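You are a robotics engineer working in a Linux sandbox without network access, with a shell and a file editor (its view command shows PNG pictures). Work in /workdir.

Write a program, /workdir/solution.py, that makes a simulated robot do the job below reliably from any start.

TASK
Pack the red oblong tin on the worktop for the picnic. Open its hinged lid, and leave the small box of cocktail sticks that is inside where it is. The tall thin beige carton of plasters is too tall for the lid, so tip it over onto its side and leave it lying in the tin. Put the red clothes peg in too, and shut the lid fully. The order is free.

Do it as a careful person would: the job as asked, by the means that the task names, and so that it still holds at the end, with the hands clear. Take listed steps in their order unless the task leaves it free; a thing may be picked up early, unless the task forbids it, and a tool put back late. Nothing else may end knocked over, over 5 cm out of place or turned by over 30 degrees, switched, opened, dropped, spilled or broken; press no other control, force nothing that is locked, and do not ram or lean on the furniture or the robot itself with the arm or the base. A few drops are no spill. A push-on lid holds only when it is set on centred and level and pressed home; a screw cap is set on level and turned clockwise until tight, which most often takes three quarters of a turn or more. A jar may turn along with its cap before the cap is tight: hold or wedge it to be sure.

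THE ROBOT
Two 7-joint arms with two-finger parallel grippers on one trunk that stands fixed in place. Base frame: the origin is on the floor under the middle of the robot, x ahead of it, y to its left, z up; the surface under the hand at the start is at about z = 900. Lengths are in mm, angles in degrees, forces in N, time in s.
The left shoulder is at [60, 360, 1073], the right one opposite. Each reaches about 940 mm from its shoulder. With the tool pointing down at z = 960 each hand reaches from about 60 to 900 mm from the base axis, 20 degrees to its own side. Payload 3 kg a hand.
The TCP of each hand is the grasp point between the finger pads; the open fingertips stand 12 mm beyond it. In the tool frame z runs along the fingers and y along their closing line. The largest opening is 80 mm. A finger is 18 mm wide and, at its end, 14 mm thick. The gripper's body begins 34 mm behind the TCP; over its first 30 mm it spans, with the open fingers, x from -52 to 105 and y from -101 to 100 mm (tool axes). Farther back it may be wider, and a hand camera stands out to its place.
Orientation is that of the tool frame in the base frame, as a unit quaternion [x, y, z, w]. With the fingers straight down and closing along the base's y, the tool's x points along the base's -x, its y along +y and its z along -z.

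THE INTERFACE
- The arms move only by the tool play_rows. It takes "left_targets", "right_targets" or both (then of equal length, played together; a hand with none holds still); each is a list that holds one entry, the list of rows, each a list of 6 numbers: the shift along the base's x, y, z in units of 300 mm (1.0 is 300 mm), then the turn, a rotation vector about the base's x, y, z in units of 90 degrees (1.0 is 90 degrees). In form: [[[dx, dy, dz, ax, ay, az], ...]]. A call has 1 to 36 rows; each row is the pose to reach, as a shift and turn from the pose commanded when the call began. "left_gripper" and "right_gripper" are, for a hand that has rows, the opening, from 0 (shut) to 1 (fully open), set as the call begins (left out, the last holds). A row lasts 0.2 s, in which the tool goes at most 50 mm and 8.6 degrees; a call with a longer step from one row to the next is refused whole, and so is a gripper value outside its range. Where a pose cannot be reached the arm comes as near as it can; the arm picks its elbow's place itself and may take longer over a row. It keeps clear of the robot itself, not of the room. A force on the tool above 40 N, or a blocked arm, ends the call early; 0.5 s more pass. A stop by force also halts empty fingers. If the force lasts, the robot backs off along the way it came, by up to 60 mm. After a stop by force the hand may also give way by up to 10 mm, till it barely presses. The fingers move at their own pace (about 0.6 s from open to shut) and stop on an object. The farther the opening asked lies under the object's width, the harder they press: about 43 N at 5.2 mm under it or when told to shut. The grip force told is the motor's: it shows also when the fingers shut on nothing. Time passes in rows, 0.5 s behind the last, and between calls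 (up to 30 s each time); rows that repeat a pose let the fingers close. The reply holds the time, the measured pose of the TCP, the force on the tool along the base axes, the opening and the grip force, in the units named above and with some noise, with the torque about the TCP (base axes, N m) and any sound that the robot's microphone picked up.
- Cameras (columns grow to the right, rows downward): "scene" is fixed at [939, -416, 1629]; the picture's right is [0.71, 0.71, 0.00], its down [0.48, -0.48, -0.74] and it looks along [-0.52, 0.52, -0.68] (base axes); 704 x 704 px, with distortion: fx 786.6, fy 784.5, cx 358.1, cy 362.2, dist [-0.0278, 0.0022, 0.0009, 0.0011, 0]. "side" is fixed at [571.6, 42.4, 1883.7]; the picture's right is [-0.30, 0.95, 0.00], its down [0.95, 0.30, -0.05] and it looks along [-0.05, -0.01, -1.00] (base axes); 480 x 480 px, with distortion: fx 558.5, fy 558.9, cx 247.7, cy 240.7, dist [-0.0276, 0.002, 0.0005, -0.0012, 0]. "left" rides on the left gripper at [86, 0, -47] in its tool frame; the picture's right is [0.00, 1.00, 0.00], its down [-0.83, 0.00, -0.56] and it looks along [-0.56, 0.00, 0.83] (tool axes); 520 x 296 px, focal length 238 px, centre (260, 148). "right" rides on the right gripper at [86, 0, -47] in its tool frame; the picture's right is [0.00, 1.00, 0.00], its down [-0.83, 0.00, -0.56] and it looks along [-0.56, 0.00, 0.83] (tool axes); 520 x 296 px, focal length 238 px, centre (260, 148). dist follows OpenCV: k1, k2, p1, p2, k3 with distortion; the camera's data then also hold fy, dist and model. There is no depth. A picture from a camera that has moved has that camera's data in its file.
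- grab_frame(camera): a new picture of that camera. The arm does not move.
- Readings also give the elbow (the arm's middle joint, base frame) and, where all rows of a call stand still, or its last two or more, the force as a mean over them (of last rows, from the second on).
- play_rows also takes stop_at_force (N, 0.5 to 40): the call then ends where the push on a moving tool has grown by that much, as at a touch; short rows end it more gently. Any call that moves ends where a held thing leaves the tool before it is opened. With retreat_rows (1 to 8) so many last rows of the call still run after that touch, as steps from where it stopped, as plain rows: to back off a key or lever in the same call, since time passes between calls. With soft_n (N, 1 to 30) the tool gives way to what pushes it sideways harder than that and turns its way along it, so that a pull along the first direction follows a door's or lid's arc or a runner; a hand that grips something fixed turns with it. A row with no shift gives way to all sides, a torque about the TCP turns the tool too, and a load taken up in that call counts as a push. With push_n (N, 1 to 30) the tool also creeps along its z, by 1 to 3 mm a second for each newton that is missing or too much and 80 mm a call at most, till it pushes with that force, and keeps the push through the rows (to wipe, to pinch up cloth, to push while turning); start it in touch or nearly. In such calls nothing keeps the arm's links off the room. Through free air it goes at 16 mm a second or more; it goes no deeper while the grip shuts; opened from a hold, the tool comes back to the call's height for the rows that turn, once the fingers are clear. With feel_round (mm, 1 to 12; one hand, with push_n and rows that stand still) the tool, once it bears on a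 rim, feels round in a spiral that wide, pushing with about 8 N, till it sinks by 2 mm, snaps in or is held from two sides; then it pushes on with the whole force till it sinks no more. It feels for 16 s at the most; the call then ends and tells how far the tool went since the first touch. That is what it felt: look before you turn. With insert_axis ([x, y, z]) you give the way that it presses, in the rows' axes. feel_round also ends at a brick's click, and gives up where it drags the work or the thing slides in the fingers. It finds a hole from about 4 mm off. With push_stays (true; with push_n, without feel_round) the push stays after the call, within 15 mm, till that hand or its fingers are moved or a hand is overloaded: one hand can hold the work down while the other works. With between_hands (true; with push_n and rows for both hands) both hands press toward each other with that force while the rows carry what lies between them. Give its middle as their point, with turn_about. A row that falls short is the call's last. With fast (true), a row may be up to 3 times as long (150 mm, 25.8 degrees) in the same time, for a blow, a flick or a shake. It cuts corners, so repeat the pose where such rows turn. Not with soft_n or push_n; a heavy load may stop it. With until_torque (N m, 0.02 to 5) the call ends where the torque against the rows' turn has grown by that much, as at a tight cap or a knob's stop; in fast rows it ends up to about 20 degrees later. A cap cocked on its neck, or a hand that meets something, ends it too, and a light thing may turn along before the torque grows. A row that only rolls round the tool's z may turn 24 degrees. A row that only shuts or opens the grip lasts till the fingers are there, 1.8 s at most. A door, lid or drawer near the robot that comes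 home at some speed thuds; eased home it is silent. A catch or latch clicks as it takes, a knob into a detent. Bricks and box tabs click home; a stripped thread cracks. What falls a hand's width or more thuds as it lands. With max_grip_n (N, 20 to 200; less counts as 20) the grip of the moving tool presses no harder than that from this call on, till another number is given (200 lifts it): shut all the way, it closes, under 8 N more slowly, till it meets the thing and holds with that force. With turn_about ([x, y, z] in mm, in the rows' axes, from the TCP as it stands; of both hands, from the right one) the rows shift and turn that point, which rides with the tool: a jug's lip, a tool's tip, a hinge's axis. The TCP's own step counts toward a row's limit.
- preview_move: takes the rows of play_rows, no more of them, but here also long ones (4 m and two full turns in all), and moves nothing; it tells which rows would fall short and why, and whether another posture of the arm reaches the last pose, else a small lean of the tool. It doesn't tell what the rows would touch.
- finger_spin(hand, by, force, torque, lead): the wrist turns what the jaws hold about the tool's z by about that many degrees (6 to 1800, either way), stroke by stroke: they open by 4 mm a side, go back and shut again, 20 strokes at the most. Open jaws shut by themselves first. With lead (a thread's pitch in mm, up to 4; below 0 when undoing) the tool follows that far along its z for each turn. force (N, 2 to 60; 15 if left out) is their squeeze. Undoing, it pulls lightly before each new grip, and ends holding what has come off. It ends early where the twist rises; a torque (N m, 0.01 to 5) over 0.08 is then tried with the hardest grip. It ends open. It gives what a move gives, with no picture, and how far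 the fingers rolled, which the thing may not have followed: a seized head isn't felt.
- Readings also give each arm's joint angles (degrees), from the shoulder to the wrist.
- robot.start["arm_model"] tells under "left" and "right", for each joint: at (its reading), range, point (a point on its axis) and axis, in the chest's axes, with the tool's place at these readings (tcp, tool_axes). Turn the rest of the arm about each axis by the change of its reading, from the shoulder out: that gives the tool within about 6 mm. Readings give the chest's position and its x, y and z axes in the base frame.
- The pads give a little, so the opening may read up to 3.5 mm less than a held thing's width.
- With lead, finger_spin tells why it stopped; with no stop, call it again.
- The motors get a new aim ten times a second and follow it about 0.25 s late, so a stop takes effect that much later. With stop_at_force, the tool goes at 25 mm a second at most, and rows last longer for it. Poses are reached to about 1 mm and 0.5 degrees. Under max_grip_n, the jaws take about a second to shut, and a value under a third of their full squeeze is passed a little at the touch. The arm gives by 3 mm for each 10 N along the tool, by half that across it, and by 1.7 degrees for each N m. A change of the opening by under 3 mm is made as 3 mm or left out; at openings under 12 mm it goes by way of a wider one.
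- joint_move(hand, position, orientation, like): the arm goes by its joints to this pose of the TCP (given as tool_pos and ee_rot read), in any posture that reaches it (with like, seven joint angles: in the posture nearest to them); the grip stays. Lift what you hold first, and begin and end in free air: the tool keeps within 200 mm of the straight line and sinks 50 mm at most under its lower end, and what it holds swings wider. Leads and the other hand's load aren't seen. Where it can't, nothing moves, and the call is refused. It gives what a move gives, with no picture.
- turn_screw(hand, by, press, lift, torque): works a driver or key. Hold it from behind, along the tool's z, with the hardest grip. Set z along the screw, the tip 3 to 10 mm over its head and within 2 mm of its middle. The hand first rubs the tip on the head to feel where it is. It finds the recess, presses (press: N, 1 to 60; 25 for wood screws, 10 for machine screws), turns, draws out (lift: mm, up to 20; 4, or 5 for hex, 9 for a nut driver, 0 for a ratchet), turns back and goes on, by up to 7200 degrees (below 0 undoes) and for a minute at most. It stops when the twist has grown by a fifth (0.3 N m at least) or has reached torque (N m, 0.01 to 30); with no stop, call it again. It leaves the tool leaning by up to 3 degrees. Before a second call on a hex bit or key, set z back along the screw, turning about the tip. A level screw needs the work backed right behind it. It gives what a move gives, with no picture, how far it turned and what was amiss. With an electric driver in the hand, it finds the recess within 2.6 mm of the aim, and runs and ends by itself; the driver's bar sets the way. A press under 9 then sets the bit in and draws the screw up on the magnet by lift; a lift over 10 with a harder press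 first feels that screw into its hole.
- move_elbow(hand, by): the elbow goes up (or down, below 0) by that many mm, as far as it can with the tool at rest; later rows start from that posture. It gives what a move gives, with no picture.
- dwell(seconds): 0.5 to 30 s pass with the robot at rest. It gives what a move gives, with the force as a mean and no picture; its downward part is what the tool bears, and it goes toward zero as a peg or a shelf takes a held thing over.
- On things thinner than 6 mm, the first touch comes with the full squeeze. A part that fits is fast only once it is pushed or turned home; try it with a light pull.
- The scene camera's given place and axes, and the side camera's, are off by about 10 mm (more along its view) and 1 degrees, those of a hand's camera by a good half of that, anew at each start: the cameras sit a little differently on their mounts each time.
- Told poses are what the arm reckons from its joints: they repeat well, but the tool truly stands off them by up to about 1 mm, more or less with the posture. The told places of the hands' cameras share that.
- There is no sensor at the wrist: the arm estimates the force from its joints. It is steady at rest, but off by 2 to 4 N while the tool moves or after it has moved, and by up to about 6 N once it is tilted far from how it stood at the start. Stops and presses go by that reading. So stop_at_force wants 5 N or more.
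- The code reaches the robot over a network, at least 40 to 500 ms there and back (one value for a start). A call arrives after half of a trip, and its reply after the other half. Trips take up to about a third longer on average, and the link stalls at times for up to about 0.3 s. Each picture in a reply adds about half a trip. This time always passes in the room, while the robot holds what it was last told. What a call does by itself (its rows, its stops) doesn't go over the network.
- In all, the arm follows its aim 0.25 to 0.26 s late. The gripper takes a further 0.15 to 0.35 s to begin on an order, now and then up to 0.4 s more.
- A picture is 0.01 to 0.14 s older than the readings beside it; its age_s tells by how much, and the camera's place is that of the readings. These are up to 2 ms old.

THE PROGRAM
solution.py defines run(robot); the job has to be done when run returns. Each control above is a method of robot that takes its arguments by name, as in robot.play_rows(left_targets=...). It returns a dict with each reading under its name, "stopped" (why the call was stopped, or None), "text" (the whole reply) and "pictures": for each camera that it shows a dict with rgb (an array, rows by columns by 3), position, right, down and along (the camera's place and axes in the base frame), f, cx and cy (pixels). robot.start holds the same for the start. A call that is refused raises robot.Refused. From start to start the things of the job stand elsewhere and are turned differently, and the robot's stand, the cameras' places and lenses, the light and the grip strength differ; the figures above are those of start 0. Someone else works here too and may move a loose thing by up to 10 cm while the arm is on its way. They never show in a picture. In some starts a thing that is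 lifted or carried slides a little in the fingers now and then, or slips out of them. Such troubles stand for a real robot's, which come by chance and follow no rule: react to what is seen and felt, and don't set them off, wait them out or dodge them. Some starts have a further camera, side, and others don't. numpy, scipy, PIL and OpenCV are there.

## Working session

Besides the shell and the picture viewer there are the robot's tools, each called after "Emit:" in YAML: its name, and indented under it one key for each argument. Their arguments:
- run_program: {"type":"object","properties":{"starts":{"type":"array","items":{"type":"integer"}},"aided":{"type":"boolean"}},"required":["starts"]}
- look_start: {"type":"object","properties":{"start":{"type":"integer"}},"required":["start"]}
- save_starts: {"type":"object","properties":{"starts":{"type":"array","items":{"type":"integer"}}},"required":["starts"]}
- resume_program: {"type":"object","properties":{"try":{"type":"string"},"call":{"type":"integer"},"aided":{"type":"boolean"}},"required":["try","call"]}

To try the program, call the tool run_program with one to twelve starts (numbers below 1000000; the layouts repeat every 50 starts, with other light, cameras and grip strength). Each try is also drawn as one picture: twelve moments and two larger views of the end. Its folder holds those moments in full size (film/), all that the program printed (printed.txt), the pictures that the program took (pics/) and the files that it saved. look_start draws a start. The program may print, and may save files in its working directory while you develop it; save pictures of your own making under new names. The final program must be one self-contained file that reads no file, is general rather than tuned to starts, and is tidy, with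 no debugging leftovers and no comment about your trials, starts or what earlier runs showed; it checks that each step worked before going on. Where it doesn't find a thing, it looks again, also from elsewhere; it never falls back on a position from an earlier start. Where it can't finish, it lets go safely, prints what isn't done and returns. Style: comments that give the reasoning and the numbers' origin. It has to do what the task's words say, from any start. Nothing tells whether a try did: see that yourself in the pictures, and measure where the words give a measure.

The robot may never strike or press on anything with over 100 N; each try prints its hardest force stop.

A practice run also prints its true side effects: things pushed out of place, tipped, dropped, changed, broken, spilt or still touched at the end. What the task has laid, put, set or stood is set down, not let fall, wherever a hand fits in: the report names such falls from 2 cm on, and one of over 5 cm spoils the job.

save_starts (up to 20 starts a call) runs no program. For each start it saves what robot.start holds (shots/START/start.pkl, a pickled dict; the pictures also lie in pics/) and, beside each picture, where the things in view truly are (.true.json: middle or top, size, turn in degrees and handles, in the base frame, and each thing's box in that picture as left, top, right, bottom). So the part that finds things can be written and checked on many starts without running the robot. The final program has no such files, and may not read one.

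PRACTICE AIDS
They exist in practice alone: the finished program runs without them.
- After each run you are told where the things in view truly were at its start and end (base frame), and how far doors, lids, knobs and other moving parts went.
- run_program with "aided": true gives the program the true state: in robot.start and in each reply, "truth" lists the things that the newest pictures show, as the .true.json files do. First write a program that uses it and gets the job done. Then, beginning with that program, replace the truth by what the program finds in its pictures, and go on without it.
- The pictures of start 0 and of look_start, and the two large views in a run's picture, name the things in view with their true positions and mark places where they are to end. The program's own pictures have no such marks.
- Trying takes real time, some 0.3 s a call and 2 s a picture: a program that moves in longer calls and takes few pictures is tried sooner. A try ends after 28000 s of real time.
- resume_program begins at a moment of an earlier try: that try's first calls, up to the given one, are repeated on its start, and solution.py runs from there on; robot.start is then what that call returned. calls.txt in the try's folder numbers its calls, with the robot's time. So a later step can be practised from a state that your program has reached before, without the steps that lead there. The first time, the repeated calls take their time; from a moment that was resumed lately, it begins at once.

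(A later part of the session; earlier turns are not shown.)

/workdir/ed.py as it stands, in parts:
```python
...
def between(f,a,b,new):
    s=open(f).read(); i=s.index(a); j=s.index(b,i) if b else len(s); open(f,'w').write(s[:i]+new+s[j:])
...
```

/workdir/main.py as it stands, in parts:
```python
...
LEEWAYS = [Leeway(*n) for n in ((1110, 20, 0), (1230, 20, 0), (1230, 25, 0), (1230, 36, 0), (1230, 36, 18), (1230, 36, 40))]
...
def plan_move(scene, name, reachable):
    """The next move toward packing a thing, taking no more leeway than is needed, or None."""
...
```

```bash
cd /workdir; cat parts/50_arm.py parts/70_robot.py; cat ed.py build.sh sim_all.sh plan_all.sh t12.py tail.py dev.py
```

```text
# ------------------------------------------------------------------ the arm
# From the robot's arm model: the tool's axis passes the forearm's end at 88 mm,
# 207 mm behind the TCP; upper arm and forearm are 327 and 393 mm long.

def shoulder(hand):
    return np.array([60, 360 * SIDE[hand], 1073])


def wrist_frame(hand, places, axes):
    """For TCP places and tool axes: a frame at the forearm's end, with z along the tool
    and x toward it, and the sine of the wrist's bend. The elbow is taken to be up."""
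    knuckle = places - 207 * axes
    out = knuckle - shoulder(hand)
    span = np.clip(np.linalg.norm(out, axis=-1, keepdims=True) - 75, 200, 719)
    dip = np.arccos((span ** 2 + 393 ** 2 - 327 ** 2) / (2 * span * 393)) + np.radians(12)
    out = unit(out)
    forearm = np.cos(dip) * out - np.sin(dip) * unit(Z - out[..., 2:] * out)
    across = np.cross(axes, forearm)
    toward = unit(np.cross(across, axes))
    frame = shift(*np.moveaxis(knuckle - 88 * toward, -1, 0))
    frame[..., :3, :3] = np.stack([toward, unit(across), axes], -1)
    return frame, np.linalg.norm(across, axis=-1)


def last_joint(hand, poses):
    """The last joint's angle, which can go from -209 to 119 degrees."""
    frame, _ = wrist_frame(hand, poses[..., :3, 3], poses[..., :3, 2])
    return (SIDE[hand] * (180 - heading(inverse(frame) @ poses)) + 225) % 360 - 225


def spare_reach(hand, frame):
    return 712 - np.linalg.norm(frame[..., :3, 3] - shoulder(hand), axis=-1)


def ease(hand, poses):
    """The least reserve, in mm of reach or degrees of a wrist joint; below 0 is too little."""
    frame, bend = wrist_frame(hand, poses[..., :3, 3], poses[..., :3, 2])
    roll = 156 - abs(last_joint(hand, poses) + 45)
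    return np.minimum.reduce([spare_reach(hand, frame), roll, np.degrees(np.arcsin(np.minimum(bend, 1))) - 25])


def leaning(lean, flip=0):
    """A tool that points down, its body leaning toward +x; unflipped, the camera is on -x."""
    return turn(Y, np.add(lean, 180)) @ turn(Z, flip)


# The hand and wrist as balls (x, y, z, radius), after the task's figures and the pictures.
PALM = np.vstack([grid((-14, 0, 14), np.linspace(-89, 89, 17), [-45], [12]),
                  grid([0], np.linspace(-72, 72, 7), (-66, -92), [31]),
                  grid([-36], (-6, 6), (-52, -68, -84), [17]),          # the black box
                  [(93, 0, -58, 22), (70, 0, -80, 10), (50, 0, -95, 10)],       # camera and stalk
                  grid([0], [0], (-130, -165, -205, -245), [47]),
                  grid([0], (-62, 62), [-130], [32])])
FINGER = np.vstack([grid((-5, 5), (4, 10), (7.5, 1, -6), [4.5]), grid([0], (9, 17), (-18, -28), [10])])
WRIST = np.array([(44, 0, 0, 49), (0, -12, 0, 48), (0, 20, 0, 50), (0, 55, 0, 52), (0, 86, 0, 47), (-50, 70, -22, 48)])


def hand_balls(opening):
    finger = FINGER + (0, opening / 2, 0, 0)
    return np.vstack([PALM, finger, finger * (1, -1, 1, 1)])


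def thing_balls(thing):
    """Balls of 5 mm that fill a thing's box, close enough for no wall to pass between."""
    points = grid(*[np.linspace(5 - s / 2, s / 2 - 5, int(s / 15) + 2) for s in thing.size])
    return np.pad(apply(thing.pose, points), ((0, 0), (0, 1)), constant_values=5)


def gap(centres, radii, boxes):
    """The least distance from a set of balls to the boxes, for each of a stack of sets."""
    least = np.full(centres.shape[:-2], np.inf)
    for pose, size in boxes:
        out = abs((centres - pose[:3, 3]) @ pose[:3, :3]) - np.divide(size, 2)
        outside = np.maximum(out, 0)
        distance = np.sqrt(np.einsum("...i,...i", outside, outside)) + np.minimum(out.max(-1), 0)
        least = np.minimum(least, (distance - radii).min(-1))
    return least


def clearance(hand, poses, balls, boxes):
    frame, _ = wrist_frame(hand, poses[..., :3, 3], poses[..., :3, 2])
    wrist = WRIST[:, :3] * (1, SIDE[hand], 1)       # its motor stands out toward the other arm
    centres = np.concatenate([apply(poses, balls[:, :3]), apply(frame, wrist)], -2)
    return gap(centres, np.r_[balls[:, 3], WRIST[:, 3]], boxes)


def line(a, b, mm=20.0, degrees=4.0):
    """Poses on the straight way from a (left out) to b."""
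    move = b[:3, 3] - a[:3, 3]
    spin = Rotation.from_matrix(b[:3, :3] @ a[:3, :3].T).as_rotvec(degrees=True)
    count = int(max(np.linalg.norm(move) / mm, np.linalg.norm(spin) / degrees)) + 1
    share = np.arange(1, count + 1)[:, None] / count
    poses = shift(*(a[:3, 3] + share * move).T)
    poses[:, :3, :3] = Rotation.from_rotvec(share * spin, degrees=True).as_matrix() @ a[:3, :3]
    return poses


def sweep(hand, a, b, height, bow):
    """Three legs from a to b: up to a height, across on a way that bows out sideways, down.

    The last joint turns evenly on the way across, so it never meets its stops, and
    places out of reach are drawn in toward the shoulder."""
    def poses(places, share):
        axes = unit(a[:3, 2] + share * (b[:3, 2] - a[:3, 2]))
        beyond = np.maximum(-spare_reach(hand, wrist_frame(hand, places, axes)[0]), 0)[:, None]
        places = places - 1.15 * beyond * unit((places - shoulder(hand)) * (1, 1, 0))
        made = wrist_frame(hand, places, axes)[0] @ turn(Z, 180 - SIDE[hand] * (first + share[:, 0] * (last - first)))
        made[:, :3, 3] = places
        return made

    def shares(count):
        return np.linspace(0, 1, int(count) + 2)[:, None]

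    first, last = last_joint(hand, a), last_joint(hand, b)
    start, end = a[:3, 3], b[:3, 3]
    up, over = (np.maximum(p, (-np.inf, -np.inf, height)) for p in (start, end))
    tilt = np.degrees(np.arccos(np.clip(a[:3, 2] @ b[:3, 2], -1, 1)))
    rise, fall = shares((up - start)[2] / 20), shares((over - end)[2] / 20)
    run = shares(max(np.hypot(np.linalg.norm(over - up), 2.5 * bow) / 20, np.hypot(last - first, tilt) / 4))
    aside = bow * np.sin(np.pi * run) * unit(np.cross(Z, over - up))
    return (poses(start + rise * (up - start), 0 * rise), poses(up + run * (over - up) + aside, run),
            poses(over + fall * (end - over), 0 * fall + 1))


def route(hand, a, b, balls, boxes, heights, over_x=-np.inf):
    """The lowest and straightest clear sweep from a to b that stays beyond over_x, or None.

    Across, it keeps 12 mm from everything; up and down may be as tight as the ends are."""
    tight = np.minimum(clearance(hand, np.array([a, b]), balls, boxes) - 1, 1.5)
    over_x = min(over_x, a[0, 3] - 5, b[0, 3] - 5)
    for height, bow in sorted(grid(heights, (0, 70, -70, 140, -140)), key=lambda c: c[0] + 0.5 * abs(c[1])):
        legs = sweep(hand, a, b, height, bow)
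        if legs[1][:, 0, 3].min() >= over_x and all(
                ease(hand, legs[i][1:]).min() > -6 and clearance(hand, legs[i], balls, boxes).min() > need
                for i, need in ((1, 12), (0, tight[0]), (2, tight[1]))):
            return legs
    return None


# --------------------------------------------------------------- the robot

HAND = cuboid((60, 60, 60))     # points round the TCP, by which two of its poses are compared


class Arms:
    """The robot's controls in terms of poses."""

    def __init__(self, robot):
        self.robot, self.reading = robot, robot.start
        self.mounts = dict.fromkeys(SIDE, np.eye(4))

    def pose(self, hand):
        pose = shift(*self.reading[f"{hand}_tool_pos"])
        pose[:3, :3] = Rotation.from_quat(self.reading[f"{hand}_ee_rot"]).as_matrix()
        return pose

    def width(self, hand):
        return self.reading[f"{hand}_width"]

    def rows(self, hand, poses):
        """Rows count from the commanded pose, but a stop resets that; the measured one
        is always within 1 mm of it."""
        start, poses = self.pose(hand), np.array(poses)
        turns = Rotation.from_matrix(poses[:, :3, :3] @ start[:3, :3].T).as_rotvec(degrees=True)
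        for before, now in zip(turns, turns[1:]):       # a turn goes on past 180 degrees
            now -= 360 * unit(now) * (np.linalg.norm(now - before) > 180)
        return {f"{hand}_targets": [np.hstack([(poses[:, :3, 3] - start[:3, 3]) / 300, turns / 90]).tolist()]}

    def call(self, control, **arguments):
        try:
            return getattr(self.robot, control)(**arguments)
        except self.robot.Refused as reason:
            raise Mishap(f"the robot refused ({reason})") from None

    def move(self, hand, poses, pace=40.0, **options):
        """Go through the poses at about pace mm a row. Gives how far short of the last it ends."""
        way = [self.pose(hand), *poses]
        fine = np.concatenate([way[:1], *[line(a, b, pace / 6, pace / 36) for a, b in zip(way, way[1:])]])
        turns = Rotation.from_matrix(fine[1:, :3, :3] @ np.swapaxes(fine[:-1, :3, :3], 1, 2)).magnitude()
        steps = np.maximum(np.linalg.norm(np.diff(fine[:, :3, 3], axis=0), axis=1), 6 * np.degrees(turns))
        rows = fine[1:][np.diff(np.cumsum(steps) // pace, append=np.inf) > 0]
        # With 20 rows a call, no row's turn from the call's start comes to 180 degrees.
        for first in range(0, len(rows), 20):
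            self.reading = self.call("play_rows", **self.rows(hand, rows[first:first + 20]), **options)
            if self.reading["stopped"]:
                break
        return self.short_of(hand, way[-1])

    def short_of(self, hand, pose):
        return mismatch(self.pose(hand), pose, HAND)

    def feel(self, hand, *poses, pace=5.0):
        """A slow move that ends at a touch; under 6 N the force's own drift would end it."""
        return self.move(hand, poses, pace, stop_at_force=6)

    def grip(self, hand, opening):
        """Set the fingers, with the least force that can be asked for. Gives their width."""
        for _ in range(2):      # a jolt halts them half-way
            self.reading = self.call("play_rows", **self.rows(hand, [self.pose(hand)] * 8), max_grip_n=20,
                                     **{f"{hand}_gripper": min(opening / 80, 1)})
            if not self.reading["stopped"]:
                break
        return self.width(hand)

    def reaches(self, hand, poses):
        """Whether the arm itself finds that it can go through the poses from where it is."""
        picked = np.array(poses)[np.unique(np.linspace(0, len(poses) - 1, 36).round().astype(int))]
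        try:
            return f"{hand} hand would fall short" not in self.call("preview_move", **self.rows(hand, picked))
        except Mishap:          # the way is too long to preview
            return False

    def look(self, hand):
        view = View(hand, self.call("grab_frame", camera=hand)["pictures"][hand], self.width(hand))
        view.pose = view.told @ self.mounts[hand]
        return view


def sub(f,a,b,n=1):
    s=open(f).read(); assert s.count(a)>=1,(f,a); open(f,'w').write(s.replace(a,b) if n==0 else s.replace(a,b,n))
def between(f,a,b,new):
    s=open(f).read(); i=s.index(a); j=s.index(b,i) if b else len(s); open(f,'w').write(s[:i]+new+s[j:])
B,T,V,F,A,P,R,J=['/workdir/parts/%s.py'%n for n in '10_base 20_things 30_view 40_find 50_arm 60_plan 70_robot 80_job'.split()]
cd /workdir; python3 -c "import dev" && cat main.py tail.py > solution.py && python3 -m pyflakes solution.py 2>/dev/null; wc -l solution.py
export OMP_NUM_THREADS=1; python3 -c "import dev"; (python3 t12.py $1 $(seq $2 2 $3) > my/s0.txt 2>&1 & sleep 2; python3 t12.py $1 $(seq $(($2+1)) 2 $3) > my/s1.txt 2>&1; wait); sort -n my/s0.txt my/s1.txt > my/s_$1.txt
export OMP_NUM_THREADS=1; python3 -c "import dev"; (timeout 550 python3 t5.py $(seq 0 2 39) > my/p0.txt 2>&1 & sleep 2; timeout 550 python3 t5.py $(seq 1 2 39) > my/p1.txt 2>&1; wait); sort -n my/p0.txt my/p1.txt > my/p.txt
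# offline: the job's logic with perfect handling, and one random disturbance or slip
from t5 import *
M.note=lambda *a:None
class Sim(Job):
    def __init__(s,sc,rng,what,when):
        s.scene=sc; s.out=''; s.rng=rng; s.what=what; s.when=when; s.unreached=[]
    def reachable(s,h,w): return True
    def disturb(s,name):
        sc=s.scene; old=sc.things[name]; size=FLAT if s.what=='flat' else old.size
        for _ in range(500):
            a=s.rng.uniform(0,6.283); r=s.rng.uniform(50,100) if s.what!='flat' else s.rng.uniform(0,60)
            p=placed(old.pose[0,3]+r*np.cos(a),old.pose[1,3]+r*np.sin(a),TOP+size[2]/2,s.rng.uniform(0,360))
            pts=solid(Thing(p,size))
            if pts[:,0].min()>sc.front+10 and pts[:,0].max()<sc.back-25 and not sc.in_tin(p) and room_round(p[None],size,sc.without(name).boxes()[1:])[0]>15: break
        s.scene=sc.having(name,Thing(p,size)); s.out+=' *%s(%.0f %.0f %.0f g%.0f b%.0f)'%(s.what[0],*p[:2,3],heading(p),room_round(p[None],size,sc.tin_boxes())[0],sc.back-p[0,3])
    def transfer(s,n,m):
        if n==('peg' if s.what=='peg' else 'carton') and s.when is not None and (s.when==0 or s.scene.angle>90):
            s.when=None; return s.disturb(n)
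        s.out+=' '+desc(s.scene,n,m); s.scene=after(s.scene,n,m)
    def lift_lid(s):
        plan_lid(s.scene,leading,STEEP,s.reachable); s.scene=s.scene._replace(angle=STEEP)
    def shut_lid(s):
        plan_lid(s.scene,shutting,0.,s.reachable); s.scene=s.scene._replace(angle=0.); s.out+=' shut'
    def push_lid(s):
        plan_lid(s.scene,pushing,OPEN,s.reachable); s.scene=opened(s.scene); s.out+=' |'
if __name__=='__main__':
  for k in map(int,sys.argv[2:]):
    i=k%40; S=Sim(scene_of(i),np.random.default_rng(k),sys.argv[1],(k//40+k)%2); t0=time.time()
    try:
        for _ in range(14):
            if S.step(): break
        else: S.out+=' LOOPS'
    except GiveUp as e: S.out+=' FAILS '+str(e)[:32]
    print(k,S.out.removesuffix(' shut'),'%.0fs'%(time.time()-t0),flush=True)


# ---- dev tail
import pickle, time as _time, traceback
_LOG, _VIEWS, _J = [], [], []
def _fmt(v):
    if isinstance(v, str) and v.startswith('stopped in'): return 'STOP'
    if isinstance(v, Thing): return _fmt(v.pose) + 'h%d' % v.size[2]
    if isinstance(v, np.ndarray) and v.shape == (4, 4):
        return '(%.1f %.1f %.1f|%.1f p%.1f)' % (*v[:3, 3], heading(v), np.degrees(np.arcsin(np.clip(-v[2, 0], -1, 1))))
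    if isinstance(v, (float, np.floating)): return '%.2f' % v
    if isinstance(v, (list, tuple, np.ndarray)): return '[' + ' '.join(_fmt(x) for x in v) + ']'
    return str(v)
def note(*a):
    t = _J[0].arms.reading['time_s'] if _J else 0
    _LOG.append('%5.0f v%d ' % (t, len(_VIEWS) - 1) + ' '.join(_fmt(v) for v in a))
class _Spy:
    def __init__(s, r): s.r = r; s.start = r.start; s.Refused = r.Refused; s.calls = []
    def __getattr__(s, n):
        def f(**k):
            out = getattr(s.r, n)(**k)
            s.calls.append((n, k, {a: b for a, b in out.items() if a != 'pictures'}))
            if n == 'grab_frame':
                h = k['camera']; j = _J[0]
                _VIEWS.append(dict(hand=h, picture=out['pictures'][h], truth=out.get('truth'), width=j.arms.width(h), scene=None if j.scene is None else tuple(j.scene[:4]) + ({n: tuple(t) for n, t in j.scene.things.items()},),
                                   where=[f.name for f in traceback.extract_stack()[-6:-2]], call=len(s.calls)))
            if n == 'preview_move' and any('fall short' in a for a in out): note('PREVIEW', out['text'][:300])
            if n == 'play_rows' and (out['stopped'] or 'short' in out['text'] or 'sound' in out['text'] or 'hear' in out['text']):
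                note('call', len(s.calls), (out['stopped'] or '')[:70], {a: str(b)[:150] for a, b in out.items() if a not in s.start and a not in ('truth', 'stopped') and 'allow' not in a and 'stopped' not in a and 'mean' not in a})
            return out
        return f
_run, _init = run, Job.__init__
def _new_init(self, robot):
    _init(self, robot); _J.append(self)
Job.__init__ = _new_init
def run(robot):
    spy = _Spy(robot); t0 = _time.process_time()
    try:
        _run(spy)
    except Exception:
        note(traceback.format_exc()); print('CRASH', traceback.format_exc()[-300:])
    finally:
        note('cpu', _time.process_time() - t0)
        open('log.txt', 'w').write('\n'.join(_LOG) + '\n')
        pickle.dump(dict(views=_VIEWS, mounts=_J[0].arms.mounts, calls=spy.calls), open('log.pkl', 'wb'))
import glob, pickle, json, time, sys, os, numpy as np, cv2
np.set_printoptions(precision=2, suppress=True, linewidth=200)
src=''.join(open(f).read() for f in sorted(glob.glob('/workdir/parts/*.py'))).rstrip()+'\n'
open('/workdir/main.py','w').write(src)
from main import *
import main as M, gt
IDS=[0,3,4,7,10,13,16,22,30,33,34,39]
def survey(i):
    return [View(h,p,80) for h,p,t in pickle.load(open(f'/workdir/runs/006_start{i}/views.pkl','rb'))]
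def calibrated(i):
    v=survey(i); m=pickle.load(open(f'/workdir/my/mounts{i}.pkl','rb'))
    for x in v: x.pose=x.told@m[x.hand]
    return v
def true_scene(i):
    T=gt.things(i); t=T['crackers tin']; c=T['fabric plasters box']; p=T['clothes peg']
    pc=apply(placed(*p['centre'],p['yaw']),np.array([[0,-4.3,0]]))[0]
    return placed(*t['centre'][:2],TOP,t['yaw']-90), Thing(placed(*c['centre'],c['yaw']),UPRIGHT), Thing(placed(pc[0],pc[1],905.5,p['yaw']),PEG)
def draw(v,solids,img=None,sc=1):
    im=np.ascontiguousarray(v.rgb[...,::-1].astype(np.uint8)) if img is None else np.repeat(np.nan_to_num(np.clip(img,0,1)*255,nan=100).astype(np.uint8)[...,None],3,2)
    im=cv2.resize(im,None,fx=sc,fy=sc,interpolation=cv2.INTER_LINEAR)
    for s in solids:
        cv2.polylines(im,[cv2.convexHull(np.round(np.clip((v.project(s)+.5)*sc-.5,-9999,9999)*8).astype(np.int32))],True,(0,255,0),1,cv2.LINE_AA,3)
    return im
def sheet(ims,cols,out='my/a.png'):
    H=max(i.shape[0] for i in ims); W=max(i.shape[1] for i in ims)
    ims=[cv2.copyMakeBorder(i,0,H-i.shape[0],0,W-i.shape[1],0) for i in ims]
    while len(ims)%cols: ims.append(ims[0]*0)
    cv2.imwrite(out,np.vstack([np.hstack(ims[i:i+cols]) for i in range(0,len(ims),cols)]))
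def err(a,b,sym=360):
    d=a[:3,3]-b[:3,3]; return '(%.1f %.1f %.1f°)'%(d[0],d[1],(heading(a)-heading(b)+sym/2)%sym-sym/2)
def load_run(name):
    L=pickle.load(open(f'/workdir/runs/{name}/log.pkl','rb')); V=[]
    for d in L['views']:
        v=View(d['hand'],d['picture'],d['width']); v.pose=v.told@L['mounts'][v.hand]; v.where=d['where']; v.call=d['call']
        s=d['scene']; v.scene=None if s is None else Scene(*s[:4],{n:Thing(*t) for n,t in s[4].items()})
        t=d['truth']; t=t['things'] if isinstance(t,dict) else (t or [])
        v.truth={}
        for x in t:
            if 'centre' in x: v.truth.setdefault(x['name'],x)
        V.append(v)
    return V,L['calls']
def bgr(v): return np.ascontiguousarray(v.rgb[...,::-1].astype(np.uint8))
def show(r,a,b,thing='clothes peg'):
    V,C=load_run(r); print(r)
    for n in range(a,b+1):
        name,k,o=C[n-1]
        if name=='play_rows':
            h='left' if 'left_targets' in k else 'right'
            print(' ',n,h[0],len(k[h+'_targets'][0]),*[y if 'gripper' in x else x[:4] for x,y in k.items() if 'targets' not in x],'t',o['time_s'],o[h+'_tool_pos'],'F',o[h+'_contact_force'],'w',o[h+'_width'],(o['stopped'] or '')[11:60],o.get('heard') or '')
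        elif name=='grab_frame':
            print(' ',n,'look v%d'%[v.call for v in V].index(n),[(x['centre'],x['yaw'],x.get('tilt')) for x in o['truth'] if x['name']==thing and 'centre' in x][:1])
```

```bash
cd /workdir; python3 - <<'E'
from ed import *
between(P,'def plan_move(','def carton_first','''def plan_move(scene, name, reachable):
    """The next move toward packing a thing, taking no more leeway than is needed, or None."""
    for leeway, planner in [*itertools.product(LEEWAYS, (plan_packing, plan_setting_out)),
                            *itertools.product(LEEWAYS, [plan_shifting])]:
        move = planner(scene._replace(back=scene.back + leeway.deeper), name, leeway, reachable)
        if move:
            return move
    return None


''')
E
time sh sim_all.sh flat 0 39; cat my/s_flat.txt | cut -c1-260
```

```text
0  *f(603 191 15 g121 b197) cl5 cl0 pl26 | Pl19@18 Cl0@-36 12s
1  cl10 pr11 | Pl19@18 *f(618 196 52 g32 b182) cl5 cl10 Cl0@-36 10s
2  *f(648 390 -67 g276 b152) cl0 cl10 cr9 pl65 | Pr19@18 Cr0@-36 58s
3  cl10 pr60!2 | Pr34@27!1 *f(737 7 -72 g59 b113) cl0 cr10 Cr23@-12 33s
4  *f(663 446 -9 g427 b137) cl0 cr0 cl10 | Pr19@18 Cl0@-36 35s
5  cl10 | Pr19@18 *f(691 194 -174 g33 b109) cl5 cr5 cl5 Cl0@-36 11s
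6  *f(650 376 133 g78 b200) cl0 cl10 cl0 pr11 | Pl19@18 Cl23@-36 37s
7  cr0 pr30 pl17 | Pl19@18 *f(683 178 -46 g77 b167) cl0 cl10 Cl0@-36 20s
8  *f(647 526 115 g283 b153) cl0 cl10 pr60!2 | Pr19@18 Cl5@-36 12s
9  cl10 | Pr19@18 *f(603 -29 23 g26 b197) cr10 cl10 Cr5@-36 14s
10  *f(585 231 -62 g149 b215) cl0 cr10 pl12 | Cl0@24 Pr34@-27 41s
11  cl10 pr21 | Pr19@18 *f(696 262 -143 g44 b104) cl9 cl0 cl10 Cl5@-36 15s
12  *f(677 456 68 g246 b123) cl0 cl10 | Pr19@18 Cl0@-36 10s
13  cl5 pr17 | Pr19@18 *f(664 -39 -68 g77 b136) cl0 cr10 Cr0@-36 17s
14  *f(752 394 -107 g220 b98) cl0!2 cl10 | Pr19@18 Cl0@-12 7s
15  cr5 pr26 | Pr19@18 *f(613 -326 124 g79 b187) cr5 cr5 Cr0@-36 20s
16  *f(682 160 8 g55 b168) cl10!3 cr10 pr26 | Pr19@18 Cr0@-36 50s
17  cr0 pr3 | Pr19@18 *f(730 -248 -159 g86 b120) cr10 cr10 Cr0@-36 17s
18  *f(650 377 101 g163 b150) cl5 cl10 pl3 | Pl19@18 Cl0@-36 7s
19  cl10 cr9 | Pr19@18 *f(731 -232 112 g35 b119) cr10!3 cl5 Cr0@-36 39s
20  *f(634 498 -110 g262 b166) cl0 cl5 | Pr19@0 Cl5@-36 7s
21  cl5 | Pr19@18 *f(617 260 -7 g79 b183) cr0 cl10 Cl0@-36 13s
22  *f(591 172 140 g29 b209) cr0 cl5 pr30!3 pr3 | Pr19@18 cl0 Cl0@-36 26s
23  cl0 pr21 | Pr19@-9 *f(617 -116 46 g54 b183) cl10 cr5 Cr0@-36 15s
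24  *f(648 472 -153 g299 b202) cl10 cr5 | pr3 Pl19@27 Cl5@0 16s
25  cl10 | Pr19@18 *f(675 240 78 g37 b125) cl5!2 cl10 Cl0@-36 10s
26  *f(706 280 87 g135 b94) cl0!3 cl10 pr8 | Pr19@18 Cl0@-36 8s
27  cl0 pr3 | Pr19@9 *f(624 -58 44 g60 b176) cl10 cr0 Cr0@-36 22s
28  *f(656 264 -84 g42 b144) cl0 cl5 pl8 | pr12 Pr19@18 Cl0@-36 24s
29  cr10 pr12 | Pr19@18 *f(704 -191 -173 g98 b96) cl5 cl10 Cr0@-36 24s
30  *f(638 379 33 g288 b162) cl0 cr5 pl65 | Pr20@-9 Cl9@-36 10s
31  cl10 pr3 | Pr19@18 *f(678 38 -118 g57 b122) cl10!3 shut cr5 | Cr0@-36 37s
32  *f(677 205 -10 g158 b123) cr0 cl10 pr11 | Pr19@18 Cl0@-36 12s
33  cl10 | Pr19@18 *f(643 92 -33 g39 b157) cr0 cr10 Cl0@-36 12s
34  *f(597 327 87 g263 b203) cl0 cr10 | Pr19@18 Cr0@-36 14s
35  cl0 cr0 | Pr19@18 *f(616 -377 -23 g153 b184) cr5 cr10 Cr0@-36 47s
36  *f(582 227 167 g16 b218) cr0 cl5 pr3 | Pl20@18 Cl9@-36 9s
37  cr10 pr60 | Pl19@18 *f(715 72 -108 g61 b85) cl0!3 cr0 cr5 Cl0@-36 27s
38  *f(638 186 129 g29 b212) cl0 cl10 pr21 | Pr19@27 Cl5@0 10s
39  cl5 pr26!3 pr21 | Pl19@18 *f(598 40 49 g23 b202) cl5 cl10 Cl5@-24 16s
real	7m3.415s
user	13m31.447s
sys	0m4.397s
```

```bash
cd /workdir; sh build.sh; ls runs | sed 's/_start/ /' | awk '{a[$1]=a[$1]" "$2} END{for(k in a) print k, a[k]}' | sort
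```

```text
1429 solution.py
003  1
004  5
005  5
006  0 10 13 16 22 3 30 33 34 39 4 7
007  1 4 5 7
008  4
009  0 1 11 13 2 4 7 9
010  0
011  0
012  10 22 23 3 39 5 6 8
013  10 19 22 30 35 38 5 6
014  22
015  22
016  38
017  1 10 16 2 22 30 37 38 5 6
```

Emit:
run_program:
  starts: [62,64,65,67,68,70,71,74,75,76,77,78]
  aided: true

```text
start 62: the program ran to its end; ended at 262 s after 117 calls; force stops 0; side effects: none; picture: runs/018_start62/film.png
truly, at the start (base frame, mm): crackers tin lid middle [575.0, 58.0, 985.0], turned to -0.0 degrees (shut 0.0, open 105.0); fabric plasters box middle [677.0, 399.0, 955.0], turned -92.0 degrees; clothes peg middle [581.0, -122.0, 905.0], turned 142.0 degrees; crackers tin middle [576.0, 58.0, 940.0], turned -86.0 degrees; clothes peg jaw middle [587.0, -115.0, 905.0], turned to -0.0 degrees (shut 0.0, open 17.0); egg middle [824.0, -248.0, 931.0], turned 0.0 degrees; juice glass middle [840.0, -120.0, 945.0], turned 0.0 degrees; milk jug middle [840.0, 302.0, 955.0], turned 130.0 degrees; egg middle [824.0, -300.0, 931.0], turned 0.0 degrees; yellow mug middle [826.0, 508.0, 948.0], turned 150.0 degrees
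truly, at the end (base frame, mm): crackers tin lid middle [572.0, 58.0, 985.0], turned to -0.0 degrees (shut 0.0, open 105.0); fabric plasters box middle [570.0, 94.0, 939.0], turned -128.0 degrees; clothes peg middle [558.0, 45.0, 909.0], turned 1.0 degrees; crackers tin middle [572.0, 58.0, 940.0], turned -87.0 degrees
truly, parts that move: crackers tin lid turns from 0 (shut) to 105 (open) degrees: -0 at the start, -0 to 104 on the way, -0 at the end; clothes peg jaw turns from 0 (shut) to 17 (open) degrees: -0 at the start, -0 to -0 on the way, -0 at the end; linen top drawer slides from 0 (shut) to 380 (open) mm: 0 at the start, 0 to 0 on the way, 0 at the end; coffee mill drawer slides from 0 (shut) to 75 (open) mm: -0 at the start, -0 to -0 on the way, -0 at the end; egg boiler switch turns from 0 (shut) to 30 (open) degrees: -0 at the start, -0 to -0 on the way, -0 at the end; baking drawer slides from 0 (shut) to 380 (open) mm: 0 at the start, 0 to 0 on the way, 0 at the end; coffee mill crank turns from 0 (shut) to 360 (open) degrees: 0 at the start, 0 to 0 on the way, 0 at the end; linen second drawer slides from 0 (shut) to 380 (open) mm: 0 at the start, 0 to 0 on the way, 0 at the end

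start 64: the program ran to its end; ended at 420 s after 164 calls; force stops 0; side effects: none; picture: runs/018_start64/film.png
truly, at the start (base frame, mm): crackers tin lid middle [628.0, 34.0, 985.0], turned to -0.0 degrees (shut 0.0, open 105.0); fabric plasters box middle [741.0, 413.0, 955.0], turned 124.0 degrees; clothes peg middle [695.0, -216.0, 905.0], turned 55.0 degrees; crackers tin middle [627.0, 34.0, 940.0], turned 126.0 degrees
truly, at the end (base frame, mm): crackers tin lid middle [629.0, 36.0, 985.0], turned to -0.0 degrees (shut 0.0, open 105.0); fabric plasters box middle [650.0, 7.0, 939.0], turned 74.0 degrees; clothes peg middle [632.0, 62.0, 909.0], turned 41.0 degrees; crackers tin middle [628.0, 35.0, 940.0], turned 126.0 degrees
truly, parts that move: crackers tin lid turns from 0 (shut) to 105 (open) degrees: -0 at the start, -0 to 105 on the way, -0 at the end; clothes peg jaw turns from 0 (shut) to 17 (open) degrees: -0 at the start, -0 to -0 on the way, -0 at the end; linen top drawer slides from 0 (shut) to 380 (open) mm: 0 at the start, 0 to 0 on the way, 0 at the end; baking drawer slides from 0 (shut) to 380 (open) mm: 0 at the start, 0 to 0 on the way, 0 at the end; milk frother button slides from 0 (shut) to 3 (open) mm: -0 at the start, -0 to -0 on the way, -0 at the end; coffee mill drawer slides from 0 (shut) to 75 (open) mm: -0 at the start, -0 to -0 on the way, -0 at the end; coffee mill crank turns from 0 (shut) to 360 (open) degrees: 0 at the start, 0 to 0 on the way, 0 at the end; linen second drawer slides from 0 (shut) to 380 (open) mm: 0 at the start, 0 to 0 on the way, 0 at the end
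Looking again: the peg isn't in the fingers as it should be.

start 65: the program ran to its end; ended at 340 s after 146 calls; force stops 0; side effects: none; picture: runs/018_start65/film.png
truly, at the start (base frame, mm): crackers tin lid middle [614.0, -119.0, 985.0], turned to -0.0 degrees (shut 0.0, open 105.0); fabric plasters box middle [546.0, 379.0, 955.0], turned -123.0 degrees; clothes peg middle [734.0, -402.0, 905.0], turned 49.0 degrees; crackers tin middle [614.0, -118.0, 940.0], turned 5.0 degrees
truly, at the end (base frame, mm): crackers tin lid middle [614.0, -125.0, 985.0], turned to -0.0 degrees (shut 0.0, open 105.0); fabric plasters box middle [579.0, -128.0, 939.0], turned -72.0 degrees; clothes peg middle [635.0, -136.0, 909.0], turned 100.0 degrees; crackers tin middle [614.0, -124.0, 940.0], turned 4.0 degrees
truly, parts that move: crackers tin lid turns from 0 (shut) to 105 (open) degrees: -0 at the start, -0 to 104.5 on the way, -0 at the end; coffee mill crank turns from 0 (shut) to 360 (open) degrees: 0 at the start, 0 to 0 on the way, 0 at the end; coffee mill drawer slides from 0 (shut) to 75 (open) mm: -0 at the start, -0 to -0 on the way, -0 at the end; clothes peg jaw turns from 0 (shut) to 17 (open) degrees: -0 at the start, -0 to -0 on the way, -0 at the end; egg boiler switch turns from 0 (shut) to 30 (open) degrees: -0 at the start, -0 to -0 on the way, -0 at the end; egg boiler lid turns from 0 (shut) to 92 (open) degrees: -0 at the start, -0 to -0 on the way, -0 at the end; baking drawer slides from 0 (shut) to 380 (open) mm: 0 at the start, 0 to 0 on the way, 0 at the end; milk frother button slides from 0 (shut) to 3 (open) mm: -0 at the start, -0 to -0 on the way, -0 at the end

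start 67: the program ran to its end; ended at 837 s after 351 calls; force stops 0; side effects: crackers tin was pushed out of place; picture: runs/018_start67/film.png
truly, at the start (base frame, mm): crackers tin lid middle [660.0, -54.0, 985.0], turned to -0.0 degrees (shut 0.0, open 105.0); fabric plasters box middle [639.0, 269.0, 955.0], turned 179.0 degrees; clothes peg middle [584.0, -196.0, 905.0], turned -99.0 degrees; crackers tin middle [660.0, -53.0, 940.0], turned 4.0 degrees; clothes peg jaw middle [576.0, -193.0, 905.0], turned to -0.0 degrees (shut 0.0, open 17.0)
truly, at the end (base frame, mm): crackers tin lid middle [573.0, 70.0, 985.0], turned to -0.0 degrees (shut 0.0, open 105.0); fabric plasters box middle [538.0, 79.0, 939.0], turned 145.0 degrees; crackers tin top [573.0, 70.0, 904.0], turned -14.0 degrees; clothes peg middle [593.0, 61.0, 909.0], turned -97.0 degrees; crackers tin middle [573.0, 70.0, 940.0], turned -14.0 degrees
truly, parts that move: crackers tin lid turns from 0 (shut) to 105 (open) degrees: -0 at the start, -0 to 105 on the way, -0 at the end; clothes peg jaw turns from 0 (shut) to 17 (open) degrees: -0 at the start, -0 to -0 on the way, -0 at the end; egg boiler switch turns from 0 (shut) to 30 (open) degrees: -0 at the start, -0 to -0 on the way, -0 at the end; baking drawer slides from 0 (shut) to 380 (open) mm: 0 at the start, 0 to 0 on the way, 0 at the end; linen top drawer slides from 0 (shut) to 380 (open) mm: 0 at the start, 0 to 0 on the way, 0 at the end; coffee mill crank turns from 0 (shut) to 360 (open) degrees: 0 at the start, 0 to 0 on the way, 0 at the end; tub drawer slides from 0 (shut) to 380 (open) mm: 0 at the start, 0 to 0 on the way, 0 at the end; linen second drawer slides from 0 (shut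) to 380 (open) mm: 0 at the start, 0 to 0 on the way, 0 at the end
Looking again: the peg isn't in the fingers as it should be.
Looking again: the right hand met something or lost what it held.
Looking again: the right hand met something or lost what it held.
Looking again: the tin isn't where it was.

start 68: the program ran to its end; ended at 332 s after 144 calls; force stops 0; side effects: none; picture: runs/018_start68/film.png
truly, at the start (base frame, mm): crackers tin lid middle [658.0, 58.0, 985.0], turned to -0.0 degrees (shut 0.0, open 105.0); fabric plasters box middle [685.0, 352.0, 955.0], turned 46.0 degrees; clothes peg middle [559.0, -128.0, 905.0], turned -87.0 degrees; crackers tin middle [659.0, 58.0, 940.0], turned -98.0 degrees
truly, at the end (base frame, mm): crackers tin lid middle [655.0, 58.0, 985.0], turned to -0.0 degrees (shut 0.0, open 105.0); fabric plasters box middle [661.0, 92.0, 939.0], turned -139.0 degrees; crackers tin top [655.0, 58.0, 904.0], turned -98.0 degrees; clothes peg middle [640.0, 42.0, 909.0], turned -4.0 degrees; crackers tin middle [655.0, 58.0, 940.0], turned -98.0 degrees
truly, parts that move: crackers tin lid turns from 0 (shut) to 105 (open) degrees: -0 at the start, -0 to 105 on the way, -0 at the end; clothes peg jaw turns from 0 (shut) to 17 (open) degrees: -0 at the start, -0 to -0 on the way, -0 at the end; coffee mill drawer slides from 0 (shut) to 75 (open) mm: -0 at the start, -0 to -0 on the way, -0 at the end; egg boiler switch turns from 0 (shut) to 30 (open) degrees: -0 at the start, -0 to -0 on the way, -0 at the end; linen top drawer slides from 0 (shut) to 380 (open) mm: 0 at the start, 0 to 0 on the way, 0 at the end; baking drawer slides from 0 (shut) to 380 (open) mm: 0 at the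 start, 0 to 0 on the way, 0 at the end; milk frother button slides from 0 (shut) to 3 (open) mm: -0 at the start, -0 to -0 on the way, -0 at the end; linen second drawer slides from 0 (shut) to 380 (open) mm: 0 at the start, 0 to 0 on the way, 0 at the end

start 70: the program ran to its end; ended at 284 s after 120 calls; force stops 0; side effects: none; picture: runs/018_start70/film.png
truly, at the start (base frame, mm): crackers tin lid middle [664.0, 69.0, 985.0], turned to -0.0 degrees (shut 0.0, open 105.0); fabric plasters box middle [586.0, 464.0, 955.0], turned 68.0 degrees; clothes peg middle [669.0, -458.0, 905.0], turned 44.0 degrees; crackers tin middle [663.0, 69.0, 940.0], turned 72.0 degrees; milk jug middle [840.0, 252.0, 955.0], turned 130.0 degrees; yellow mug middle [826.0, 458.0, 948.0], turned 150.0 degrees; teaspoon middle [850.0, 350.0, 904.0], turned 10.0 degrees
truly, at the end (base frame, mm): crackers tin lid middle [668.0, 67.0, 985.0], turned to -0.0 degrees (shut 0.0, open 105.0); fabric plasters box middle [677.0, 91.0, 939.0], turned -146.0 degrees; crackers tin top [668.0, 68.0, 904.0], turned 72.0 degrees; clothes peg middle [678.0, 58.0, 909.0], turned -14.0 degrees; crackers tin middle [668.0, 68.0, 940.0], turned 72.0 degrees
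truly, parts that move: crackers tin lid turns from 0 (shut) to 105 (open) degrees: -0 at the start, -0 to 104.1 on the way, -0 at the end; clothes peg jaw turns from 0 (shut) to 17 (open) degrees: -0 at the start, -0 to -0 on the way, -0 at the end; coffee mill crank turns from 0 (shut) to 360 (open) degrees: 0 at the start, 0 to 0 on the way, 0 at the end; coffee mill drawer slides from 0 (shut) to 75 (open) mm: -0 at the start, -0 to -0 on the way, -0 at the end; egg boiler switch turns from 0 (shut) to 30 (open) degrees: -0 at the start, -0 to -0 on the way, -0 at the end; linen top drawer slides from 0 (shut) to 380 (open) mm: 0 at the start, 0 to 0 on the way, 0 at the end; baking drawer slides from 0 (shut) to 380 (open) mm: 0 at the start, 0 to 0 on the way, 0 at the end; milk frother button slides from 0 (shut) to 3 (open) mm: -0 at the start, -0 to -0 on the way, -0 at the end

start 71: the program ran to its end; ended at 315 s after 120 calls; force stops 0; side effects: none; picture: runs/018_start71/film.png
truly, at the start (base frame, mm): crackers tin lid middle [576.0, 46.0, 985.0], turned to -0.0 degrees (shut 0.0, open 105.0); fabric plasters box middle [553.0, 234.0, 955.0], turned 30.0 degrees; clothes peg middle [557.0, -464.0, 905.0], turned -146.0 degrees; crackers tin middle [577.0, 46.0, 940.0], turned -83.0 degrees; milk jug middle [840.0, 202.0, 955.0], turned 130.0 degrees
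truly, at the end (base frame, mm): crackers tin lid middle [572.0, 46.0, 985.0], turned to -0.0 degrees (shut 0.0, open 105.0); fabric plasters box middle [568.0, 81.0, 939.0], turned 38.0 degrees; clothes peg middle [570.0, 26.0, 909.0], turned -172.0 degrees; crackers tin middle [573.0, 46.0, 940.0], turned -84.0 degrees
truly, parts that move: crackers tin lid turns from 0 (shut) to 105 (open) degrees: -0 at the start, -0 to 105 on the way, -0 at the end; clothes peg jaw turns from 0 (shut) to 17 (open) degrees: -0 at the start, -0 to -0 on the way, -0 at the end; coffee mill crank turns from 0 (shut) to 360 (open) degrees: 0 at the start, 0 to 0 on the way, 0 at the end; citrus press lever turns from -75 (shut) to 0 (open) degrees: -75 at the start, -75 to -75 on the way, -75 at the end; linen top drawer slides from 0 (shut) to 380 (open) mm: 0 at the start, 0 to 0 on the way, 0 at the end; baking drawer slides from 0 (shut) to 380 (open) mm: 0 at the start, 0 to 0 on the way, 0 at the end; milk frother button slides from 0 (shut) to 3 (open) mm: -0 at the start, -0 to -0 on the way, -0 at the end; linen second drawer slides from 0 (shut) to 380 (open) mm: 0 at the start, 0 to 0 on the way, 0 at the end

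start 74: the program ran to its end; ended at 308 s after 119 calls; force stops 0; side effects: none; picture: runs/018_start74/film.png
truly, at the start (base frame, mm): crackers tin lid middle [704.0, 33.0, 985.0], turned to -0.0 degrees (shut 0.0, open 105.0); fabric plasters box middle [660.0, 451.0, 955.0], turned -43.0 degrees; clothes peg middle [717.0, -415.0, 905.0], turned -84.0 degrees; crackers tin middle [703.0, 33.0, 940.0], turned 112.0 degrees
truly, at the end (base frame, mm): crackers tin lid middle [706.0, 35.0, 985.0], turned to -0.0 degrees (shut 0.0, open 105.0); fabric plasters box middle [701.0, 46.0, 939.0], turned -108.0 degrees; clothes peg middle [720.0, 14.0, 909.0], turned 28.0 degrees; crackers tin middle [705.0, 35.0, 940.0], turned 112.0 degrees
truly, parts that move: crackers tin lid turns from 0 (shut) to 105 (open) degrees: -0 at the start, -0 to 105 on the way, -0 at the end; clothes peg jaw turns from 0 (shut) to 17 (open) degrees: -0 at the start, -0 to -0 on the way, -0 at the end; egg boiler switch turns from 0 (shut) to 30 (open) degrees: -0 at the start, -0 to -0 on the way, -0 at the end; baking drawer slides from 0 (shut) to 380 (open) mm: 0 at the start, 0 to 0 on the way, 0 at the end; milk frother button slides from 0 (shut) to 3 (open) mm: -0 at the start, -0 to -0 on the way, -0 at the end; linen top drawer slides from 0 (shut) to 380 (open) mm: 0 at the start, 0 to 0 on the way, 0 at the end; coffee mill drawer slides from 0 (shut) to 75 (open) mm: -0 at the start, -0 to -0 on the way, -0 at the end; coffee mill crank turns from 0 (shut) to 360 (open) degrees: 0 at the start, 0 to 0 on the way, 0 at the end

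start 75: the program ran to its end; ended at 275 s after 118 calls; force stops 0; side effects: none; picture: runs/018_start75/film.png
truly, at the start (base frame, mm): crackers tin lid middle [651.0, 38.0, 985.0], turned to -0.0 degrees (shut 0.0, open 105.0); fabric plasters box middle [720.0, 216.0, 955.0], turned 69.0 degrees; clothes peg middle [577.0, -263.0, 905.0], turned 167.0 degrees; crackers tin middle [651.0, 38.0, 940.0], turned -143.0 degrees; clothes peg jaw middle [580.0, -255.0, 905.0], turned to -0.0 degrees (shut 0.0, open 17.0)
truly, at the end (base frame, mm): crackers tin lid middle [648.0, 42.0, 985.0], turned to -0.0 degrees (shut 0.0, open 105.0); fabric plasters box middle [678.0, 64.0, 939.0], turned -28.0 degrees; crackers tin top [649.0, 41.0, 904.0], turned -142.0 degrees; clothes peg middle [655.0, 35.0, 909.0], turned -55.0 degrees; crackers tin middle [649.0, 41.0, 940.0], turned -142.0 degrees
truly, parts that move: crackers tin lid turns from 0 (shut) to 105 (open) degrees: -0 at the start, -0 to 104.5 on the way, -0 at the end; clothes peg jaw turns from 0 (shut) to 17 (open) degrees: -0 at the start, -0 to -0 on the way, -0 at the end; coffee mill drawer slides from 0 (shut) to 75 (open) mm: -0 at the start, -0 to -0 on the way, -0 at the end; egg boiler switch turns from 0 (shut) to 30 (open) degrees: -0 at the start, -0 to -0 on the way, -0 at the end; linen top drawer slides from 0 (shut) to 380 (open) mm: 0 at the start, 0 to 0 on the way, 0 at the end; milk frother button slides from 0 (shut) to 3 (open) mm: -0 at the start, -0 to -0 on the way, -0 at the end

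start 76: the program ran to its end; ended at 360 s after 143 calls; force stops 0; side effects: none; picture: runs/018_start76/film.png
truly, at the start (base frame, mm): crackers tin lid middle [565.0, 9.0, 985.0], turned to -0.0 degrees (shut 0.0, open 105.0); fabric plasters box middle [734.0, 234.0, 955.0], turned 81.0 degrees; clothes peg middle [663.0, -365.0, 905.0], turned -138.0 degrees; crackers tin middle [566.0, 9.0, 940.0], turned -90.0 degrees
truly, at the end (base frame, mm): crackers tin lid middle [561.0, 10.0, 985.0], turned to -0.0 degrees (shut 0.0, open 105.0); fabric plasters box middle [562.0, 46.0, 939.0], turned 45.0 degrees; crackers tin top [562.0, 10.0, 904.0], turned -90.0 degrees; clothes peg middle [555.0, -6.0, 909.0], turned -175.0 degrees; crackers tin middle [562.0, 10.0, 940.0], turned -90.0 degrees
truly, parts that move: crackers tin lid turns from 0 (shut) to 105 (open) degrees: -0 at the start, -0 to 103.7 on the way, -0 at the end; clothes peg jaw turns from 0 (shut) to 17 (open) degrees: -0 at the start, -0 to -0 on the way, -0 at the end; coffee mill crank turns from 0 (shut) to 360 (open) degrees: 0 at the start, 0 to 0 on the way, 0 at the end; linen top drawer slides from 0 (shut) to 380 (open) mm: 0 at the start, 0 to 0 on the way, 0 at the end; coffee mill drawer slides from 0 (shut) to 75 (open) mm: -0 at the start, -0 to -0 on the way, -0 at the end; egg boiler switch turns from 0 (shut) to 30 (open) degrees: -0 at the start, -0 to -0 on the way, -0 at the end; milk frother button slides from 0 (shut) to 3 (open) mm: -0 at the start, -0 to -0 on the way, -0 at the end; linen second drawer slides from 0 (shut) to 380 (open) mm: 0 at the start, 0 to 0 on the way, 0 at the end
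Looking again: the peg isn't where it was.

start 77: the program ran to its end; ended at 328 s after 146 calls; force stops 0; side effects: none; picture: runs/018_start77/film.png
truly, at the start (base frame, mm): crackers tin lid middle [639.0, 127.0, 985.0], turned to -0.0 degrees (shut 0.0, open 105.0); fabric plasters box middle [575.0, 425.0, 955.0], turned 59.0 degrees; clothes peg middle [647.0, -321.0, 905.0], turned 32.0 degrees; crackers tin middle [639.0, 128.0, 940.0], turned 2.0 degrees
truly, at the end (base frame, mm): crackers tin lid middle [639.0, 125.0, 985.0], turned to -0.0 degrees (shut 0.0, open 105.0); fabric plasters box middle [605.0, 124.0, 939.0], turned -76.0 degrees; clothes peg middle [662.0, 112.0, 909.0], turned 105.0 degrees; crackers tin middle [639.0, 126.0, 940.0], turned 3.0 degrees
truly, parts that move: crackers tin lid turns from 0 (shut) to 105 (open) degrees: -0 at the start, -0 to 105 on the way, -0 at the end; clothes peg jaw turns from 0 (shut) to 17 (open) degrees: -0 at the start, -0 to -0 on the way, -0 at the end; tub drawer slides from 0 (shut) to 380 (open) mm: 0 at the start, 0 to 0 on the way, 0 at the end; egg boiler switch turns from 0 (shut) to 30 (open) degrees: -0 at the start, -0 to -0 on the way, -0 at the end; linen top drawer slides from 0 (shut) to 380 (open) mm: 0 at the start, 0 to 0 on the way, 0 at the end; baking drawer slides from 0 (shut) to 380 (open) mm: 0 at the start, 0 to 0 on the way, 0 at the end; coffee mill drawer slides from 0 (shut) to 75 (open) mm: -0 at the start, -0 to -0 on the way, -0 at the end

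start 78: the program ran to its end; ended at 378 s after 153 calls; force stops 0; side effects: none; picture: runs/018_start78/film.png
truly, at the start (base frame, mm): crackers tin lid middle [604.0, 62.0, 985.0], turned to -0.0 degrees (shut 0.0, open 105.0); fabric plasters box middle [624.0, 307.0, 955.0], turned -28.0 degrees; clothes peg middle [633.0, -180.0, 905.0], turned -111.0 degrees; crackers tin middle [605.0, 62.0, 940.0], turned -125.0 degrees; clothes peg jaw middle [625.0, -176.0, 905.0], turned to -0.0 degrees (shut 0.0, open 17.0); egg middle [824.0, -248.0, 931.0], turned 0.0 degrees; egg middle [824.0, -300.0, 931.0], turned 0.0 degrees; juice glass middle [840.0, -120.0, 945.0], turned 0.0 degrees; egg middle [824.0, -352.0, 931.0], turned 0.0 degrees
truly, at the end (base frame, mm): crackers tin lid middle [603.0, 65.0, 985.0], turned to -0.0 degrees (shut 0.0, open 105.0); fabric plasters box middle [625.0, 94.0, 939.0], turned 20.0 degrees; crackers tin top [604.0, 64.0, 904.0], turned -125.0 degrees; clothes peg middle [588.0, 51.0, 909.0], turned 145.0 degrees; crackers tin middle [604.0, 64.0, 940.0], turned -125.0 degrees
truly, parts that move: crackers tin lid turns from 0 (shut) to 105 (open) degrees: -0 at the start, -0 to 104.8 on the way, -0 at the end; clothes peg jaw turns from 0 (shut) to 17 (open) degrees: -0 at the start, -0 to -0 on the way, -0 at the end; coffee mill crank turns from 0 (shut) to 360 (open) degrees: 0 at the start, 0 to 0 on the way, 0 at the end; linen top drawer slides from 0 (shut) to 380 (open) mm: 0 at the start, 0 to 0 on the way, 0 at the end; coffee mill drawer slides from 0 (shut) to 75 (open) mm: -0 at the start, -0 to -0 on the way, -0 at the end; egg boiler switch turns from 0 (shut) to 30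 (open) degrees: -0 at the start, -0 to -0 on the way, -0 at the end; baking drawer slides from 0 (shut) to 380 (open) mm: 0 at the start, 0 to 0 on the way, 0 at the end; milk frother button slides from 0 (shut) to 3 (open) mm: -0 at the start, -0 to -0 on the way, -0 at the end
Looking again: the left hand met something or lost what it held.
```

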